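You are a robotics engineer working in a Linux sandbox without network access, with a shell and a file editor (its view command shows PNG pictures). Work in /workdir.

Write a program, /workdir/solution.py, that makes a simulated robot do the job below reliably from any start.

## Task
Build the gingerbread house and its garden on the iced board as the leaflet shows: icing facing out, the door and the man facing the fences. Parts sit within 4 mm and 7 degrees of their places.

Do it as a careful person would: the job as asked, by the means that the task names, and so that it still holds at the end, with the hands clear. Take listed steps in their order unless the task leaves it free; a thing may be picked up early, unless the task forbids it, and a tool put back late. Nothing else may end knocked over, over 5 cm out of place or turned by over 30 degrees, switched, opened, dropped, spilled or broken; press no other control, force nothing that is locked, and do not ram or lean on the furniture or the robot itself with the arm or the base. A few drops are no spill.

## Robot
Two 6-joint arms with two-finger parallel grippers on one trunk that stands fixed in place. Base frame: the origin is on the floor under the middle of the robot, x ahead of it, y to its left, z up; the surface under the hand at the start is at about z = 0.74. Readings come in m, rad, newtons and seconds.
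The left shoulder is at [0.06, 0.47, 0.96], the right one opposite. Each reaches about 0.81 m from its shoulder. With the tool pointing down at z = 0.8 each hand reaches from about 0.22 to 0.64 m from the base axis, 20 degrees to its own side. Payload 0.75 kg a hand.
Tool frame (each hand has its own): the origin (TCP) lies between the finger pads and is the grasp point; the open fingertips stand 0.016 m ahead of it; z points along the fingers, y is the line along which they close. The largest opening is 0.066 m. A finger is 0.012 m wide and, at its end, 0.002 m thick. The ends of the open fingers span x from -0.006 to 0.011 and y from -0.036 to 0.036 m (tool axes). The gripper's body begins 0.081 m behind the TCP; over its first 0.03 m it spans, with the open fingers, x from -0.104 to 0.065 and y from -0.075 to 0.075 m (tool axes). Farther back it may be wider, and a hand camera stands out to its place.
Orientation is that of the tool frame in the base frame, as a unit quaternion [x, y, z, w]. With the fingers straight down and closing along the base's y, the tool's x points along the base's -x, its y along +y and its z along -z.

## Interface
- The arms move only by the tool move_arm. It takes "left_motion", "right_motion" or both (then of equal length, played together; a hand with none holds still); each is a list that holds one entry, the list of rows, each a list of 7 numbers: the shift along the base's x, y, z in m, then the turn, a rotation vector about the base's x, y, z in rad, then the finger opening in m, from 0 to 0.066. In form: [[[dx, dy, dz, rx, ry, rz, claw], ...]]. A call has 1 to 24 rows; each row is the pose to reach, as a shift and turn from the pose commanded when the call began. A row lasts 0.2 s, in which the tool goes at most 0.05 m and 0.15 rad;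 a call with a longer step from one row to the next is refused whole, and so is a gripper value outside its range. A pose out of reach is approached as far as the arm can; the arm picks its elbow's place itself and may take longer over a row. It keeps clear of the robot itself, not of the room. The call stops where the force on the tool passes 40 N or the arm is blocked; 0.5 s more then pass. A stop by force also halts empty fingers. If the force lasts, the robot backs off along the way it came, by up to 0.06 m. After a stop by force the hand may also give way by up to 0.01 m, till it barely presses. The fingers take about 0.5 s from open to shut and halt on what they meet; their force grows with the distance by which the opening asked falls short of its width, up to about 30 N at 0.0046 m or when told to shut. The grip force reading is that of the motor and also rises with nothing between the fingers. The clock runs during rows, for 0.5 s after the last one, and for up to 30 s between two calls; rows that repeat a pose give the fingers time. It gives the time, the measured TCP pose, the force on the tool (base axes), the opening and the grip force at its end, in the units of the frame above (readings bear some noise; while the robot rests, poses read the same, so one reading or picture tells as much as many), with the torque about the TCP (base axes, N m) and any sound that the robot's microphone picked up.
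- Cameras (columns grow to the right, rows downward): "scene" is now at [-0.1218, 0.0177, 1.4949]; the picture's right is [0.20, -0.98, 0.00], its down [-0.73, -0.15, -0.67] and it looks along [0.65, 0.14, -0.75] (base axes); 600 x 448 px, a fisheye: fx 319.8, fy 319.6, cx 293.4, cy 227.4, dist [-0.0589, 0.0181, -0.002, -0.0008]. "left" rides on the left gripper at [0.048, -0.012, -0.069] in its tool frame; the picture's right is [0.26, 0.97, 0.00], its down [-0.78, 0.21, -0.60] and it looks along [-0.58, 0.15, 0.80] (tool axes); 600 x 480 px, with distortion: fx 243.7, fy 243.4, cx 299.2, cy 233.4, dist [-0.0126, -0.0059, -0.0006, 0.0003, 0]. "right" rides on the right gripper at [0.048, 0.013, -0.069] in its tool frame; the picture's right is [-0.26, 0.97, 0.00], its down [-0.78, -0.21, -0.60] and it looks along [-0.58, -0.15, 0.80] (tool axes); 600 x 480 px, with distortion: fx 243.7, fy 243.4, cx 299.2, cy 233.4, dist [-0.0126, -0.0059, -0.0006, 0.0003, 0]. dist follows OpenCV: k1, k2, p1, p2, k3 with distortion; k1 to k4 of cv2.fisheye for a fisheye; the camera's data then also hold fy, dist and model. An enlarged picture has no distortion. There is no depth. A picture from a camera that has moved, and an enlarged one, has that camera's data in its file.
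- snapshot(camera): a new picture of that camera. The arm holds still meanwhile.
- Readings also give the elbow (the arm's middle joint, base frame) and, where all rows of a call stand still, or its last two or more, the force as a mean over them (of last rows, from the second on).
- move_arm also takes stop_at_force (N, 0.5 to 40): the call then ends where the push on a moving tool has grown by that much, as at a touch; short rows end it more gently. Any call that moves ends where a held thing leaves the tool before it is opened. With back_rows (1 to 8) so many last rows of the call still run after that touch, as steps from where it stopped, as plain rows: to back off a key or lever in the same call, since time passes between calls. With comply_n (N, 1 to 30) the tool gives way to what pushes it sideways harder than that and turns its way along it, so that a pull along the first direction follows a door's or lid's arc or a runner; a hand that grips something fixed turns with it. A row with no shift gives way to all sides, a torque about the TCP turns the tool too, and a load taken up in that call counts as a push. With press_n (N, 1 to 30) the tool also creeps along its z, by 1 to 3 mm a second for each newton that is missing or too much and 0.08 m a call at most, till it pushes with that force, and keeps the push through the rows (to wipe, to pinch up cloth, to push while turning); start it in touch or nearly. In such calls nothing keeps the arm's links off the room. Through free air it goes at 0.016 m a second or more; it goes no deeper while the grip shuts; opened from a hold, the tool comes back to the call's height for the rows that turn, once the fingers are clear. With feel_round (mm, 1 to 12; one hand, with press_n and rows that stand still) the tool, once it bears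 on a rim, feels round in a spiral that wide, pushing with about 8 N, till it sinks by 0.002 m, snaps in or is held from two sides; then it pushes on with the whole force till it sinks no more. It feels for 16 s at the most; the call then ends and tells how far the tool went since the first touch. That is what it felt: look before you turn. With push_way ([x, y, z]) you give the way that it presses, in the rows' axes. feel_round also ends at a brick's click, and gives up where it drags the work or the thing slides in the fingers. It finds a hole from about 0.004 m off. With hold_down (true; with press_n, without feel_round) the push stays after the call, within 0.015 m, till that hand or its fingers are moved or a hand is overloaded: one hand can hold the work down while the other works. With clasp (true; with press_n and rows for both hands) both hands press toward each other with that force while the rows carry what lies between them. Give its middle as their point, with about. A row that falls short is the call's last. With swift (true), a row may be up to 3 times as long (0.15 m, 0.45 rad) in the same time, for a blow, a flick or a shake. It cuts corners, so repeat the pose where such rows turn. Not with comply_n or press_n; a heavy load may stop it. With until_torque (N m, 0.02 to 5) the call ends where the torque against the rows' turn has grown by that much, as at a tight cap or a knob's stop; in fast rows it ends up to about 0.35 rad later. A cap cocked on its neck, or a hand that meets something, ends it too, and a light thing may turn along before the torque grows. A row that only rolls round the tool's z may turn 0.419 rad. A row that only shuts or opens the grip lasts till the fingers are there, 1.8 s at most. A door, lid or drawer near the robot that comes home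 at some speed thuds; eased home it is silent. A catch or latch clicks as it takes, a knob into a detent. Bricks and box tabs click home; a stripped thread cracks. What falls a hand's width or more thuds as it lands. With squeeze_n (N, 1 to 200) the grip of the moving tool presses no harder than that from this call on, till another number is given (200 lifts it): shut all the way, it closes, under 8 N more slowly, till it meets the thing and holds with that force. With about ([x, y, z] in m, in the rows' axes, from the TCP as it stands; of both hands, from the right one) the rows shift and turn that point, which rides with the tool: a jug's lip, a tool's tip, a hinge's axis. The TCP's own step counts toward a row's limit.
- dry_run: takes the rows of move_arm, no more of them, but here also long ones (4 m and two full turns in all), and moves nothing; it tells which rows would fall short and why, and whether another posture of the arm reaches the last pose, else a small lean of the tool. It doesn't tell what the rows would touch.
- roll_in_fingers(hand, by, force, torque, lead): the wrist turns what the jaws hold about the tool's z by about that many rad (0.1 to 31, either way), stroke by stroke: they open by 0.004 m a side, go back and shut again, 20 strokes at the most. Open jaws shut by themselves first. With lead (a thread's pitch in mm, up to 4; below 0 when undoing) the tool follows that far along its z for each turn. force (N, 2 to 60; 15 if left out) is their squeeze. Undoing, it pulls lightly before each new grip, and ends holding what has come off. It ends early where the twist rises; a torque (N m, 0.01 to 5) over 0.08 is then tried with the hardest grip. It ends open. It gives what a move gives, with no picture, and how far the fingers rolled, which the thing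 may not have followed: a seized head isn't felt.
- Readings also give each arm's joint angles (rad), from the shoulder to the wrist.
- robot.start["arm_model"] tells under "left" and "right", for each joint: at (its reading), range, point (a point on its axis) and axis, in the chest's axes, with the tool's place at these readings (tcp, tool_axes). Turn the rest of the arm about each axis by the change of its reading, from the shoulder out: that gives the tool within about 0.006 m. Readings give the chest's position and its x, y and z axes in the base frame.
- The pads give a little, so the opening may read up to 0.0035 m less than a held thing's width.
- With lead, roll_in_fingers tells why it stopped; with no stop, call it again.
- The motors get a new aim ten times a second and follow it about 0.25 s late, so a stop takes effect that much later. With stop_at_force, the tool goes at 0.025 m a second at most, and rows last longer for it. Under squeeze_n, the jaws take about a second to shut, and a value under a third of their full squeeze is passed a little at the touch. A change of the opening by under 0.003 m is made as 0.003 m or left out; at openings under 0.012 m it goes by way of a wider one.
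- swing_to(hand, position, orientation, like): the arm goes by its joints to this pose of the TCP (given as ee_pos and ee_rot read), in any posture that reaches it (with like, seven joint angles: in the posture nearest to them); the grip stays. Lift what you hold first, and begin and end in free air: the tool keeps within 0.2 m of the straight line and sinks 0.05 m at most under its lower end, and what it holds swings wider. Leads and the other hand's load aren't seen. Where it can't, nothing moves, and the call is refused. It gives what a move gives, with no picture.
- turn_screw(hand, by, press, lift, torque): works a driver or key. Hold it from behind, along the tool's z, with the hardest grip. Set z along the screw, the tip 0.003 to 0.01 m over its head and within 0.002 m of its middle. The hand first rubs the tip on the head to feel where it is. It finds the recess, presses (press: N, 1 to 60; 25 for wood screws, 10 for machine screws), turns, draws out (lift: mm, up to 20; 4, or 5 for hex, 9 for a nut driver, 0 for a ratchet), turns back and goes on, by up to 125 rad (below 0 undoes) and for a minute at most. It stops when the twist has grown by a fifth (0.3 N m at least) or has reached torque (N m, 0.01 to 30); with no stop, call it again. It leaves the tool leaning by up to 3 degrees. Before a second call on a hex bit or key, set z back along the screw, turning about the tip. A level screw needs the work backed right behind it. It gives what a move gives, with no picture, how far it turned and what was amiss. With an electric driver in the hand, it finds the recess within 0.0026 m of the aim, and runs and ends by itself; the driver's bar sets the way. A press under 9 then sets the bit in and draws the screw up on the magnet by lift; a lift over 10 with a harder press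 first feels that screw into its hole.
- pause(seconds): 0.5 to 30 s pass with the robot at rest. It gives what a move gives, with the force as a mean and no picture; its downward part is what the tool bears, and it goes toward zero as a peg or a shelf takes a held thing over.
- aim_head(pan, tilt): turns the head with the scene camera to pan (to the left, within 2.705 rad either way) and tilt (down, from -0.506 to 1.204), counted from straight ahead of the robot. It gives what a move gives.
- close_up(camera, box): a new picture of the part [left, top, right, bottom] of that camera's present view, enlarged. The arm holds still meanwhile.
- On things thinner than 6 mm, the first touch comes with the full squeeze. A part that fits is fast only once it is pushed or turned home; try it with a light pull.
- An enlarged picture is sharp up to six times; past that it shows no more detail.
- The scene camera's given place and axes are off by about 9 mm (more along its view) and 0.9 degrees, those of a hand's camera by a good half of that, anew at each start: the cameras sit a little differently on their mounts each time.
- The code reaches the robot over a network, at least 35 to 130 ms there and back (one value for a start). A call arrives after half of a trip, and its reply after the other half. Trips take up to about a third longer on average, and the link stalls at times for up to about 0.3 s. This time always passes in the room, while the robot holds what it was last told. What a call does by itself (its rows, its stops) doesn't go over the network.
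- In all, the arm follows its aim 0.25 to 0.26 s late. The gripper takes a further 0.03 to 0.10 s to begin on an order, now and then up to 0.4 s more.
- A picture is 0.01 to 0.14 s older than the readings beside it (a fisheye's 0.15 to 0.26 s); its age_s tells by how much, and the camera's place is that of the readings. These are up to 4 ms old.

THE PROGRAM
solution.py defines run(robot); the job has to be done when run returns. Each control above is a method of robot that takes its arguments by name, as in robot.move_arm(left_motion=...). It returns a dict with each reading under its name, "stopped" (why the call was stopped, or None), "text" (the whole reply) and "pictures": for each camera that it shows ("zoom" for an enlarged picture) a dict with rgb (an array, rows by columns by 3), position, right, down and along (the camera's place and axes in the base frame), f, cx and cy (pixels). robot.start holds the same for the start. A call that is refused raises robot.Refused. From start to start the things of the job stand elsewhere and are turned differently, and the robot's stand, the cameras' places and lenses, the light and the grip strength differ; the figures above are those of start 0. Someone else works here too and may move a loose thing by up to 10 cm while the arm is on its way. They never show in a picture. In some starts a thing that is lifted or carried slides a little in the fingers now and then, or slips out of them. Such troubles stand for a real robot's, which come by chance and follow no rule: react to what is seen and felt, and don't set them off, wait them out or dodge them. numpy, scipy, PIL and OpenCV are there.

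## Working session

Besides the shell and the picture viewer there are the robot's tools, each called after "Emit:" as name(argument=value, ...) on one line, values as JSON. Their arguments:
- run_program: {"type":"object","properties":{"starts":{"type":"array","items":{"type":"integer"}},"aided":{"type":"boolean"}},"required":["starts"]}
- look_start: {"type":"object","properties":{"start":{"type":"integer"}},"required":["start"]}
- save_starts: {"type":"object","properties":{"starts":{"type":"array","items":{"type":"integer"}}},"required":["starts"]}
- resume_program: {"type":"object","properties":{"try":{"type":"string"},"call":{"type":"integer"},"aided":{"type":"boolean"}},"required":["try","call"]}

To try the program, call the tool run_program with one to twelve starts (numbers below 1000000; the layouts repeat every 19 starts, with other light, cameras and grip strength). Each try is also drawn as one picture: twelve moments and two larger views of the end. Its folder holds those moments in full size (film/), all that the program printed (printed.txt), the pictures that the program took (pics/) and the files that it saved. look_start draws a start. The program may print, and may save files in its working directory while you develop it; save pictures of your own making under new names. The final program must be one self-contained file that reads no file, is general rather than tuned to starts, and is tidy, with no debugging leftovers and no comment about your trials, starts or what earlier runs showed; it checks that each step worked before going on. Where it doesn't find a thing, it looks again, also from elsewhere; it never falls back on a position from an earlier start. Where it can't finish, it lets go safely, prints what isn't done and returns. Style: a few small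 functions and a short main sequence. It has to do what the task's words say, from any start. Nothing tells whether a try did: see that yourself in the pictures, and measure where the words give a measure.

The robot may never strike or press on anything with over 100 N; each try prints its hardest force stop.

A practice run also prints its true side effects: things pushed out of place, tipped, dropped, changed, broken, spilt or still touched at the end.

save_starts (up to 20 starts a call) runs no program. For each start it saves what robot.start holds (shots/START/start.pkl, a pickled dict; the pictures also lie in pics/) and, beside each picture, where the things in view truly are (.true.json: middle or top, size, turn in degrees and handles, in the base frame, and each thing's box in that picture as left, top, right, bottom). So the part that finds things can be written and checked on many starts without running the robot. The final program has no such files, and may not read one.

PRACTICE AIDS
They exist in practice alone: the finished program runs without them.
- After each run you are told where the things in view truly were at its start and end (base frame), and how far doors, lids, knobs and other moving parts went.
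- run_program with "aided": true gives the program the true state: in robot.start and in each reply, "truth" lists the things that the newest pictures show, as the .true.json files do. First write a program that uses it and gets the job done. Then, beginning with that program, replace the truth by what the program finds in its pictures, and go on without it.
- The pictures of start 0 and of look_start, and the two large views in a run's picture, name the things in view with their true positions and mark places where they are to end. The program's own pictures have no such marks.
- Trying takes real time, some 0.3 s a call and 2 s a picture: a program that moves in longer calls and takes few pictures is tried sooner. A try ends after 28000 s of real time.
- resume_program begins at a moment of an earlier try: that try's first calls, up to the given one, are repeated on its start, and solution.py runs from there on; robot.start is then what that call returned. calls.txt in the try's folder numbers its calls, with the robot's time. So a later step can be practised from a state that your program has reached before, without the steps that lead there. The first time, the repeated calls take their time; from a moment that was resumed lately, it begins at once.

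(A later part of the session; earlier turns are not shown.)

```bash
cd /workdir; ls; wc -l src/*; cat src/g_skills.py
```

```text
dev
lay.py
lay.txt
mont.py
old
pics
runs
shots
solution.py
src
start0
   242 src/a_geo.py
   280 src/b_shapes.py
   356 src/c_eye.py
   228 src/d_arm.py
   209 src/e_world.py
   224 src/f_plan.py
   556 src/g_skills.py
  2095 total


# ---------------------------------------------------------------- getting to know the table and the arms

def take_view(world, arm, points, merit, but=None):
    """Brings a hand's camera to where it sees most of these points, from a direction of high merit. Tells whether it did."""
    spot = points.mean(0)
    views = np.vstack([viewpoints(world, arm, spot, distance, 0.06, (25, 42, 60, 78)) for distance in (0.23, 0.31, 0.42)])
    eyes = (arm.true_chain(views)[-1] @ arm.camera.local)[:, :3, 3]
    solids = world.obstacles(but, arms=[arm.other])
    shown = np.mean([render(solids, point, eyes - point)[0] > 1 for point in points], 0)
    worth = shown * merit(unit(eyes - spot)) - 0.5 * norm(eyes - spot) - 0.05 * strain(views)
    arm.claw = WIDE
    return (shown > 0.2).any() and attempt(travel, world, arm, views[worth.argmax()])


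def peer_at(world, spot, earlier=(), but=None):
    """Brings the camera of an empty hand over a spot, seeing it otherwise than the earlier views; returns that camera, or None."""
    def merit(sights):
        return np.min([norm(np.cross(sights, unit(view.T[:3, 3] - spot))) for view in earlier] or [0], 0) + sights[:, 2]

    for arm in sorted(world.arms, key=lambda arm: norm(arm.shoulder[:3, 3] - spot)):
        if arm.load is None:
            park(world, arm.other)
            if take_view(world, arm, spot + apply(SPINS[::4], [(0.02, 0, 0.005)])[:, 0], merit, but):
                return arm.camera


def wide_views(world, thing):
    """Views of the table: from the head, from above where a thing was, and from above the rest, what the head can't see first."""
    park(world, *world.arms)
    yield overview(world)
    spots = table_spots(world.table, 0.02, 0.02) + 0.01 * Z
    eye, was = world.scene.T[:3, 3], middle_of(thing)
    hidden = render(world.obstacles(), eye, spots - eye)[0] < 1
    free = render(world.obstacles(), 9 * Z, spots - 9 * Z)[0] > 1
    worth = free * (0.01 + hidden) + 99 * (norm(spots - was) < 0.05)
    while worth.max() > 0:
        near = cdist(spots, spots) < 0.14
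        middle = (near @ worth).argmax()
        spot, worth = np.average(spots, 0, near[middle] * worth), worth * ~near[middle]
        if camera := peer_at(world, spot):
            yield world.picture(camera, spot[None], 0.25)


def locate(world, part, spot):
    """Finds how a part lies near a spot, from the head and from close by. Tells whether it is there."""
    park(world, *world.arms)
    searches, camera, poses = [], world.scene, []
    while camera and len(searches) < 4:
        searches.append(Search(world.picture(camera, spot[None], 1.8 * part.kind.core.radius), [(part.kind.look, HERE)], 3))
        if len(searches) > 1:
            poses = likely_poses(searches, part.kind, spot)
            if not poses or sum(search.covers(poses[0][None])[0] > 0.07 for search in searches) > 1:
                break
            spot = apply(poses[0], part.kind.core.centre)
        camera = peer_at(world, spot, [search.view for search in searches])
    views = [search.view for search in searches]
    support, T = max([(0, None), *((support_for(views, part, T), T) for T in poses)], key=lambda item: item[0])
    if support > 0:
        put_loose(part, T)
        part.known = any([measure(world, view, part) for view in (views[-1], views[0])])
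    return part.known


def rest_on_things(world, part):
    """Lifts a part that was found out of what it lies on. In or near a place, it goes with the board."""
    if any(place.kind is part.kind and offset(world, part, place) < 3 for place in PLACES):
        lay(part, world.board, inv(world.board.T) @ part.T, 1)
    else:
        poses = np.array([at(z=rise) @ part.T for rise in range(6)])
        part.local = poses[clearance(part.kind.core, poses, world.obstacles(part), MM).clip(max=0.5 * MM).argmax()]


def still_there(world, thing):
    """Checks from the head, else from close by, that a thing is about where it was. What is hidden counts as there."""
    if look(world, world.scene, thing)[0]:
        return True
    camera = peer_at(world, middle_of(thing), but=thing)
    if camera is None or look(world, camera, thing)[0] is not False:
        return True
    support = thing.parent
    return bool(support) and try_poses(world, world.picture(camera, corners(thing), 0.03), thing, [thing.local],
                                       lambda part, local: lay(part, support, local, 4))


def find(world, thing, views=None):
    """Looks for a thing where it was and below that, then all over the table, in so many wide views at the most."""
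    park(world, *world.arms)
    fixed = thing.kind.steady or thing.parent in (world.board, *world.stands) and attempt(find, world, thing.parent)
    if thing.known and fixed and still_there(world, thing):
        return
    thing.known, was = False, middle_of(thing)
    if not thing.kind.steady and was[2] > TABLE:
        fall = render(world.obstacles(), was, -Z[None])[0][0] - 10 * MM
        if locate(world, thing, was - max(fall, 0) * Z):
            return rest_on_things(world, thing)
    for view in itertools.islice(wide_views(world, thing), views):
        if thing.kind.steady:
            if seek(world, view, thing):
                return
        else:
            blobs = Search(view, [(thing.kind.look, HERE)], 2).blobs(world.table)
            if any(locate(world, thing, spot) for spot in itertools.islice(blobs, 3)):
                return rest_on_things(world, thing)
    if views is None:
        raise Trouble(f'can\'t find the {thing.kind.name}')


def calibrate(world, arm):
    """Finds how an arm's camera is mounted and how its joints read, from its fingers and the board."""
    arm.claw, tried, good = WIDE, [], 0
    while good < 4:
        views = viewpoints(world, arm, world.board.T[:3, 3], 0.27 if good else 0.35, 0.04 if good else 0.07)
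        if len(tried) == 10 or not len(views):
            raise Trouble(f'the {arm.name} camera doesn\'t make out the board')
        novelty = norm(views[:, None] - tried).min(1) if tried else -np.arange(len(views))
        tried.append(views[np.argmax(novelty if good or not tried else novelty > 0.7)])
        travel(world, arm, tried[-1])
        measure(world, world.picture(arm.camera, apply(arm.hand.T, fingers(WIDE).corners)), arm.hand)
        if look(world, arm.camera, world.board)[0]:
            good += 1
        else:
            find(world, world.board)
    park(world, arm)


def get_ready(world):
    """Seeks the steady things from the head, gets to know both arms, and then finds the loose parts that are in view."""
    park(world, *sorted(world.arms, key=lambda arm: -arm.side * arm.T[1, 3]))
    world.robot.aim_head(pan=0.0, tilt=0.87)
    world.scene.put(None, camera_pose(world.robot.snapshot(camera='scene')['pictures']['scene']), spread((8, 8, 12), 0.9))
    wide = overview(world)
    for tries, thing in itertools.product((3, 5), (world.leaflet, world.board, *world.stands)):
        if not thing.known:
            seek(world, wide, thing, tries)
    for thing in world.board, world.leaflet, *world.stands[:2]:
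        if not thing.known:
            find(world, thing)
    for arm in world.arms:
        calibrate(world, arm)
    for part in world.loose:
        attempt(find, world, part, 1)


# ---------------------------------------------------------------- handling a part

def sight(world, arm, part):
    """Measures a part and what bears it with a hand's camera, else with the head's. From afar a lollipop's stick
    can seem to lie in many ways, so the head can't overrule the hand about it."""
    for camera in arm.camera, world.scene:
        seen = look(world, camera, *filter(None, (part.parent, part)))
        if seen[-1] or seen[0] and part.parent in world.stands and part.kind is not CANDY:
            return
        if seen[-1] is False and part.kind in LOLLIES and part.parent is None:
            break
    raise Trouble(f'the {part.kind.name} isn\'t where it should be')


def holds(arm, width):
    return max(0.6, width - 4.5) < arm.gap < width + 3


def in_hand(arm, local, doubt=1):
    """Notes how the load lies in the hand. It can slide and turn between the pads."""
    pivot, play = inv(local) @ pads(arm.pinch), np.array((4, 6, 4) if arm.load.kind in LOLLIES else (1.2, 2, 1.2))
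    arm.load.put(arm.hand, local, spread((doubt, 0.4, doubt), play * (1, doubt, 1), pivot), spread((3, 0.5, 3), 1.3 * play + (1, 3.4, 1), pivot))


def take(world, arm, part, G, pinch):
    """Grips a part so that the hand lies at G on it. Tells whether it did, or found that this grip won't do."""
    arm.claw, planned = opening(pinch), part.T @ G
    arm.tried.append(planned)
    travel(world, arm, arm.solve(planned @ BACK))
    if abs(arm.gap - arm.claw) > 3:
        arm.grip(arm.claw)
    for back, within in (-25, (3, 2, 6, 3)), (0, (1.5, 1.2, 2.5, 2)):
        sight(world, arm, part)
        change = step_between(planned, part.T @ G)
        if norm(change[:3]) > 4 * MM or norm(change[3:]) > 5 * DEG:
            if not np.isfinite(grip_costs(world, part, way_out(world, part), arm, G[None], [arm.claw])[0, 0]):
                arm.glide(planned @ BACK, 12)
                return False
        arm.settle(part.T @ G @ at(z=back), part.T @ G, within)
    arm.grip(0, pinch.squeeze)
    if not holds(arm, pinch.width):
        raise Trouble(f'the fingers missed the {part.kind.name}')
    arm.load, arm.pinch = part, pinch._replace(skew=0)
    in_hand(arm, askew(pinch) @ inv(G))
    return True


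def let_go(arm, push=None):
    """Opens the hand, gives the part a last push, and draws the hand back."""
    arm.grip(opening(arm.pinch))
    arm.load = None
    if push is not None:
        arm.glide(pose(push) @ arm.hand.T, 3, True)
    arm.glide(arm.hand.T @ at(z=-20), 6)
    arm.glide(arm.hand.T @ at(z=-40), 14)


def check_load(world, arm, *more, around=()):
    """Measures these things and how the load lies in the hand, with both cameras. Tells of each whether it was seen.
    The hand's own camera sees too little of a gable to overrule the head about it."""
    if not holds(arm, arm.pinch.width):
        raise Trouble(f'the {arm.load.kind.name} has left the hand')
    afar, near = (look(world, camera, *more, arm.load, around=around) for camera in (world.scene, arm.camera))
    near[-1] = near[-1] and not (afar[-1] is False and arm.load.kind in GABLES)
    return np.array([afar, near], bool).any(0)


def examine(world, arm):
    """Shows the load to the head's camera to find how it lies in the hand, however far it has turned."""
    part, local, pivot = arm.load, arm.load.local, pads(arm.pinch)
    spot = np.array([0.36, 0.14 * arm.side, 1.0])
    facing = pose(spot, axes(X, (world.scene.T[:3, 3] - spot) * (1 if local[1, 1] < 0 else -1))) @ turn(0, -40 * DEG)
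    q = arm.solve(np.array([facing @ turn(0, a) @ turn(2, b) @ turn(1, np.arange(0, 360, 20) * DEG)
                            for a in np.array([0, 25, -25]) * DEG for b in np.array([0, 30, -30]) * DEG]).reshape(-1, 4, 4))
    q = q[strain(q) < 2]
    q = q[room_of(arm, q, arm.gap, world.obstacles(part), 0.04, part) > 0.03]
    for goal in q[np.argsort(strain(q) + 0.3 * np.abs(q - arm.q) @ LEVERS)][:9:4]:
        travel(world, arm, goal)
        if check_load(world, arm)[0]:
            return
        turned = pivot @ turn(1, np.arange(-90, 91, 15) * DEG) @ inv(pivot) @ local
        if try_poses(world, world.picture(world.scene, corners(part), 0.06), part, turned, lambda _, T: in_hand(arm, T, 6)):
            return
        in_hand(arm, local)


def pick_up(world, arm, part, G, pinch):
    park(world, arm.other)
    if take(world, arm, part, G, pinch):
        for T in way_out(world, part)[1:]:
            arm.glide(T @ inv(part.local), 6, True)
        check_load(world, arm)


def shove(world, arm, part, G, stroke, T):
    """Pushes a loose part with the half-open fingers, from the hand's pose G on it, and seeks it near T."""
    park(world, arm.other)
    arm.claw = FORK
    arm.tried.append(part.T @ G)
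    travel(world, arm, arm.solve(part.T @ G @ BACK))
    for back in -25, 0:
        sight(world, arm, part)
        arm.settle(part.T @ G @ at(z=back), HERE, (3, 3, 1.5, 3))
    start, part.local, part.known = arm.hand.T, T, False
    for end in stroke @ start, blend(start, stroke @ start, 0.9) @ BACK:
        arm.glide(end, 5, True)
    find(world, part)


def hand_over(world, giver, part, q, G, pinch):
    travel(world, giver, q)
    if not check_load(world, giver)[0]:
        examine(world, giver)
        travel(world, giver, q)
    if take(world, giver.other, part, G, pinch):
        let_go(giver)
        park(world, giver)
        check_load(world, giver.other)


def witness(world, arm, T):
    """Brings the idle hand's camera to watch the load, when that is at T: from the working hand's side, but a roof
    from across its ridge, along which it has the least play. Returns the cameras gained."""
    def merit(sights):
        if arm.load.kind is ROOF:
            return 1.1 - np.abs(sights @ T[:3, 1]).clip(0.2)
        return 0.3 + np.abs(sights @ arm.hand.T[:3, 1]).clip(max=0.7)

    points = apply(T, arm.load.kind.core.points[::len(arm.load.kind.core.points) // 12])
    return [arm.other.camera] if take_view(world, arm.other, points, merit, arm.load) else []


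def insert(world, arm, place, S):
    """Brings the load from the start of a place's way to its end. A foot is worked into its slot with a little sway,
    since it sticks on the chamfer. Where that fails, it goes back the way it came; after two such jams it aims a little aside."""
    def hand(T):
        return footing(world, place) @ at(y=(0, 0, 1.2, -1.2)[world.jams % 4]) @ T @ S @ inv(part.local)

    def measure_all():
        around = [apply(frame, part.kind.core.corners)]
        if not any([look(world, camera, world.board, *bearers(world, place), part, around=around)[-1] for camera in cameras]):
            raise Trouble(f'the {part.kind.name} has shifted in the hand')

    def push(share, pace, sway):
        """Pushes on to this share of the way from its end; returns how many mm the part is still from the end."""
        arm.glide(hand(blend(end, entry, share)), pace, True, sway * MM * frame[:3, :2].T)
        measure_all()
        error = twist_of(inv(frame) @ part.T @ inv(footing(world, place) @ end @ S) @ frame)
        if norm(error[:2]) > 4 * MM or norm(error[3:]) > 4.5 * DEG or not holds(arm, arm.pinch.width):
            raise Trouble(f'the {part.kind.name} goes askew')
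        return error[2] / MM

    part, (end, entry) = arm.load, place.way[:2]
    frame = footing(world, place) @ pose(end[:3, 3], axes(entry[:3, 3] - end[:3, 3], Y))
    slotted = on_foot(part.kind, end)
    cameras = [*witness(world, arm, footing(world, place) @ entry @ S), world.scene, arm.camera]
    try:
        for k in range(len(place.way) - 2, 0, -1):
            if k in (1, len(place.way) - 2):
                arm.settle(hand(place.way[k]), frame, (3, 3, 5, 3))
                measure_all()
                arm.settle(hand(place.way[k]), frame, (1.3, 0.5 if part.kind is ROOF else 1.3, 3, 1.5), 4)
            else:
                arm.glide(hand(place.way[k]), 3, True)
        if not (any(push(0.3, 0.7 if slotted else 3, sway * slotted) < 8 for sway in (1.3, 1.9, 2.4)) and push(-0.1, 3, 0) < 4.5):
            raise Trouble(f'the {part.kind.name} doesn\'t go in')
    except Trouble:
        for T in place.way[k:]:
            arm.glide(hand(T), 5, True)
        in_hand(arm, part.local, 2)
        world.jams += 1
        raise
    world.jams = 0


def put_down(world, arm, part, place, S):
    """Brings a part into a place, and lets go."""
    def hover():
        travel(world, arm, arm.solve(footing(world, place) @ place.way[-1] @ S @ inv(part.local)))
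        around = [apply(world.board.T @ place.local, part.kind.core.corners)]
        return check_load(world, arm, world.board, *bearers(world, place), around=around)

    park(world, arm.other)
    seen = hover()
    if not seen[0]:
        inspect(world)
    if not seen[-1]:
        examine(world, arm)
    if too_early(world, place) or np.isinf(held_costs(world, arm, [place])[0, np.abs(part.kind.turns - S).sum((1, 2)).argmin()]):
        return
    if not (seen[0] and seen[-1]):
        hover()
    arm.tried.append(footing(world, place) @ place.way[0] @ S @ inv(part.local))
    insert(world, arm, place, S)
    seat = footing(world, place) @ place.local
    tips = apply(inv(seat) @ arm.hand.T, TIP * MM * Z)[1] + np.sign(place.lean[1, 2]) * (opening(arm.pinch) - arm.pinch.width) / 2 * MM
    lay(part, world.board, inv(world.board.T) @ seat @ S, 0.7)
    let_go(arm, None if place.lean is HERE else -tips * seat[:3, 1])
    sight(world, arm, part)


# ---------------------------------------------------------------- choosing what to do next

def misfit(world, part, place):
    """How far a part is from a place, where 1 is the most that will do."""
    if not part.known or part.kind is not place.kind or world.holder(part):
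        return np.inf
    return offset(world, part, place)


def offset(world, part, place):
    seat = world.board.T @ place.local
    return max(norm(apply(seat, part.kind.core.centre) - middle_of(part)) / (3.3 * MM), angle_between(part.kind, seat, part.T) / (4.2 * DEG))


def way_out(world, part):
    """The poses through which a part is lifted from where it lies."""
    for place in PLACES:
        if place.kind is part.kind and offset(world, part, place) < 3:
            return world.board.T @ place.way @ inv(world.board.T @ place.local) @ part.T
    return straight(part.kind, part.T, 14).way


def held_costs(world, arm, places):
    """What it costs to put the load down as it is held, at each of these places (rows) in each of its turns."""
    grip = inv(arm.load.local)[None], [opening(arm.pinch)]
    return np.array([grip_costs(world, arm.load, way_in(world, place), arm, *grip)[:, 0] + place.cost for place in places])


def plan_pick(world, part, value):
    """A gable or wall that no hand reaches squarely is gripped askew."""
    grips, least, step = grips_of(part.kind), np.inf, None
    for skew, (k, arm) in itertools.product((0, 5, -5, 13, -13) if part.kind in (*GABLES, SIDE) else (0,), enumerate(world.arms)):
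        if (costs := value[k] + 0.6 * abs(skew)).min() < least:
            pinches = [pinch._replace(skew=skew) for pinch in grips.pinches]
            poses = grips.poses @ np.array([*map(askew, pinches)])
            costs = costs + grip_costs(world, part, way_out(world, part), arm, poses, np.array([*map(opening, pinches)]))
            if skew:
                costs[:, ~fits(part.kind, poses, opening(pinches[0]))] = np.inf
            if costs.min() < least:
                least, (turned, grip) = costs.min(), np.unravel_index(costs.argmin(), costs.shape)
                step = pick_up, arm, part, part.kind.turns[turned] @ poses[grip], pinches[grip]
    return step


def plan_shove(world, part):
    """A part that no grip gets hold of is pushed toward free ground and easy reach. A push past its middle turns it."""
    points, middle, obstacles = apply(part.T, part.kind.core.points), middle_of(part), world.obstacles(part)
    size, grips = part.kind.core.radius, np.vstack(part.kind.turns[:2, None] @ grips_of(part.kind).poses)
    slants = np.array([HERE, *(S @ turn(0, angle * DEG) @ inv(S) for S in SPINS[::2] for angle in (18, 35))])
    least, step = np.inf, None
    for (ahead, aside, _), share in itertools.product(SPINS[::2, :3, :3].swapaxes(1, 2), (0, 0.4, -0.4, 0.65, -0.65)):
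        rim = points[np.abs((points - middle) @ aside - share * size) < FORK / 2 * MM]
        touch = rim[(rim @ ahead + 0.3 * rim[:, 2]).argmin()] if len(rim) else middle
        spin = np.cross(touch - middle, ahead)[2] * Z / (0.3 * size ** 2 + norm(touch - middle) ** 2)
        poses = np.array([pose(touch + length * ahead, rot(spin * length)) @ pose(-touch) @ part.T for length in (0, 0.02, 0.04, 0.06)])
        room = clearance(part.kind.core, at(z=6) @ poses, obstacles[1:], 0.04)
        if room.min() < min(room[0], 0) or inland(world.table, apply(poses[-1], part.kind.core.centre)) < 0.07:
            continue
        wrists = poses[-1] @ grips @ inv(WRIST)
        reach = min((norm(wrists[:, :3, 3] - arm.shoulder[:3, 3]).clip(0.5) + 0.5 * wrists[:, 2, 2]).min() for arm in world.arms)
        tip = touch - 16 * MM * ahead + (max(1.5 * MM, TABLE + 2.5 * MM - touch[2])) * Z
        hands = np.vstack([pose(tip) @ slants @ pose(R=axes(-Z, s * aside)) @ at(-finger_middle(TIP), 0, -TIP) for s in (1, -1)])
        hands = hands[fits(part.kind, inv(part.T) @ hands, FORK)]
        way = np.array([*(pose(length * ahead) @ hands for length in (0, 0.025, 0.05, 0.075)), pose(0.07 * ahead) @ hands @ BACK])
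        for arm in world.arms if len(hands) else ():
            costs = stance_costs(arm, way, np.full(len(hands), FORK), obstacles) + 200 * (reach - room[-1])
            if costs.min() < least:
                least, step = costs.min(), (shove, arm, part, inv(part.T) @ hands[costs.argmin()], pose(0.075 * ahead), poses[-1])
    return step


def plan_put(world, arm, places, limit):
    costs = held_costs(world, arm, places)
    where, turned = np.unravel_index(costs.argmin(), costs.shape)
    return (put_down, arm, arm.load, places[where], arm.load.kind.turns[turned]) if costs.min() < limit else None


def plan_carry(world, arm, places, value):
    part, grips, limit = arm.load, grips_of(arm.load.kind), held_costs(world, arm, places).min()
    handed = value[world.arms.index(arm.other)] + swap_costs(part.kind, part.kind.turns @ inv(part.local), grips.poses).min(0)
    for grip in np.argsort(handed)[:25]:
        if handed[grip] < limit and (found := meeting(world, part, arm, grip)):
            return hand_over, arm, part, *found, grips.pinches[grip]
    return plan_put(world, arm, places, np.inf)


def plan(world, part, place):
    """The next step (a function and its arguments) that brings a part nearer to its place, or None."""
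    arm, goals, stops = world.holder(part), list(leanings(place)), []
    if arm and (step := plan_put(world, arm, goals, 2 * HAND_OVER)):
        return step
    for more in free_places(world, part):
        value, stops = costs_to_go(world, part, goals, stops + more)
        if step := plan_carry(world, arm, goals + stops, value) if arm else plan_pick(world, part, value):
            return step
    return None if part.parent else plan_shove(world, part)


def attempt(job, world, *arguments):
    """Does a job; tells whether it went without trouble."""
    try:
        job(world, *arguments)
        return True
    except (Trouble, world.robot.Refused) as error:
        print(error)
        return False


def note_losses(world):
    """Tells whether a load has left a hand."""
    emptied = [arm for arm in world.arms if arm.load and not holds(arm, arm.pinch.width)]
    for arm in emptied:
        put_loose(arm.load, arm.load.T)
        arm.load.known, arm.load = False, None
    return bool(emptied)


def recover(world, part):
    """Draws the empty hands back, and looks for the part if no hand holds it. If it fell, it may have hit others."""
    fell = note_losses(world)
    for arm in world.arms:
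        if arm.load is None and np.abs(arm.q - arm.home).max() > 0.1:
            arm.grip(max(arm.claw, min(WIDE, arm.gap + 12), 20))
            park(world, arm)
    if not world.holder(part):
        find(world, part)
    if fell:
        inspect(world)


def fill(world, place):
    """Brings a part that isn't in a place of its own to this one. Where that can't be done now, it is left for later."""
    def spare(part):
        return part.kind is place.kind and all(other is place or misfit(world, part, other) > 3 for other in PLACES)

    part = min(filter(spare, world.things), key=lambda part: norm(part.T[:3, 3] - (world.board.T @ place.local)[:3, 3]))
    sure, stuck = part in world.present() and part.parent is not world.board, 0
    for arm in world.arms:
        arm.tried.clear()
    for _ in range(20):
        if not sure and not attempt(recover, world, part):
            stuck += 1
        elif is_filled(world, place):
            return
        elif too_early(world, place):
            break
        elif step := plan(world, part, place):
            sure = attempt(step[0], world, *step[1:])
        else:
            print(f'no grip gets the {part.kind.name} to its place')
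            sure, stuck = False, stuck + 1
        if stuck > 1:
            break
    clear_hands(world)


def is_filled(world, place, limit=1):
    return any(misfit(world, part, place) <= limit for part in world.things)


def due(world, steps=STEPS):
    """The open places of the first step that isn't done. Where three tries did no better, nearly right has to do."""
    for step in steps:
        if places := [place for place in step if not is_filled(world, place, 1 if world.misses[id(place)] < 3 else 3)]:
            return places


def too_early(world, place):
    """Tells whether a roof at this place would cover a wall or gable that has to be set right."""
    return place.kind is ROOF and bearers(world, place) and due(world, STEPS[:2])


def inspect(world):
    """Checks from the head that all parts on the board are still as they were put."""
    find(world, world.board)
    for part in world.carried_by(world.board):
        if look(world, world.scene, part)[0] is False:
            attempt(find, world, part)


def clear_hands(world):
    """Lays down what a hand still holds, and draws both back."""
    for arm, _ in itertools.product(world.arms, range(3)):
        note_losses(world)
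        if arm.load and (step := plan_put(world, arm, list(itertools.chain(*free_places(world, arm.load))), np.inf)):
            attempt(put_down, world, *step[1:])
    park(world, *world.arms)


def build(world):
    """Takes the leaflet's steps in their order. It inspects the work after each step and each part of the house."""
    get_ready(world)
    for _ in range(4 * len(PLACES)):
        if not (places := due(world)):
            return
        place = min(places, key=lambda place: world.misses[id(place)])
        if world.misses[id(place)] == 3:
            raise Trouble(f'the {place.kind.name} doesn\'t get to its place')
        fill(world, place)
        if len(places) == 1 or bearers(world, place):
            inspect(world)
        world.misses[id(place)] += not is_filled(world, place)


def run(robot):
    world = World(robot)
    attempt(build, world)
    attempt(clear_hands, world)
    missing = [place.kind.name for place in PLACES if not is_filled(world, place)]
    print('Not done: ' + ', '.join(missing) if missing else 'All parts are in their places.')
```

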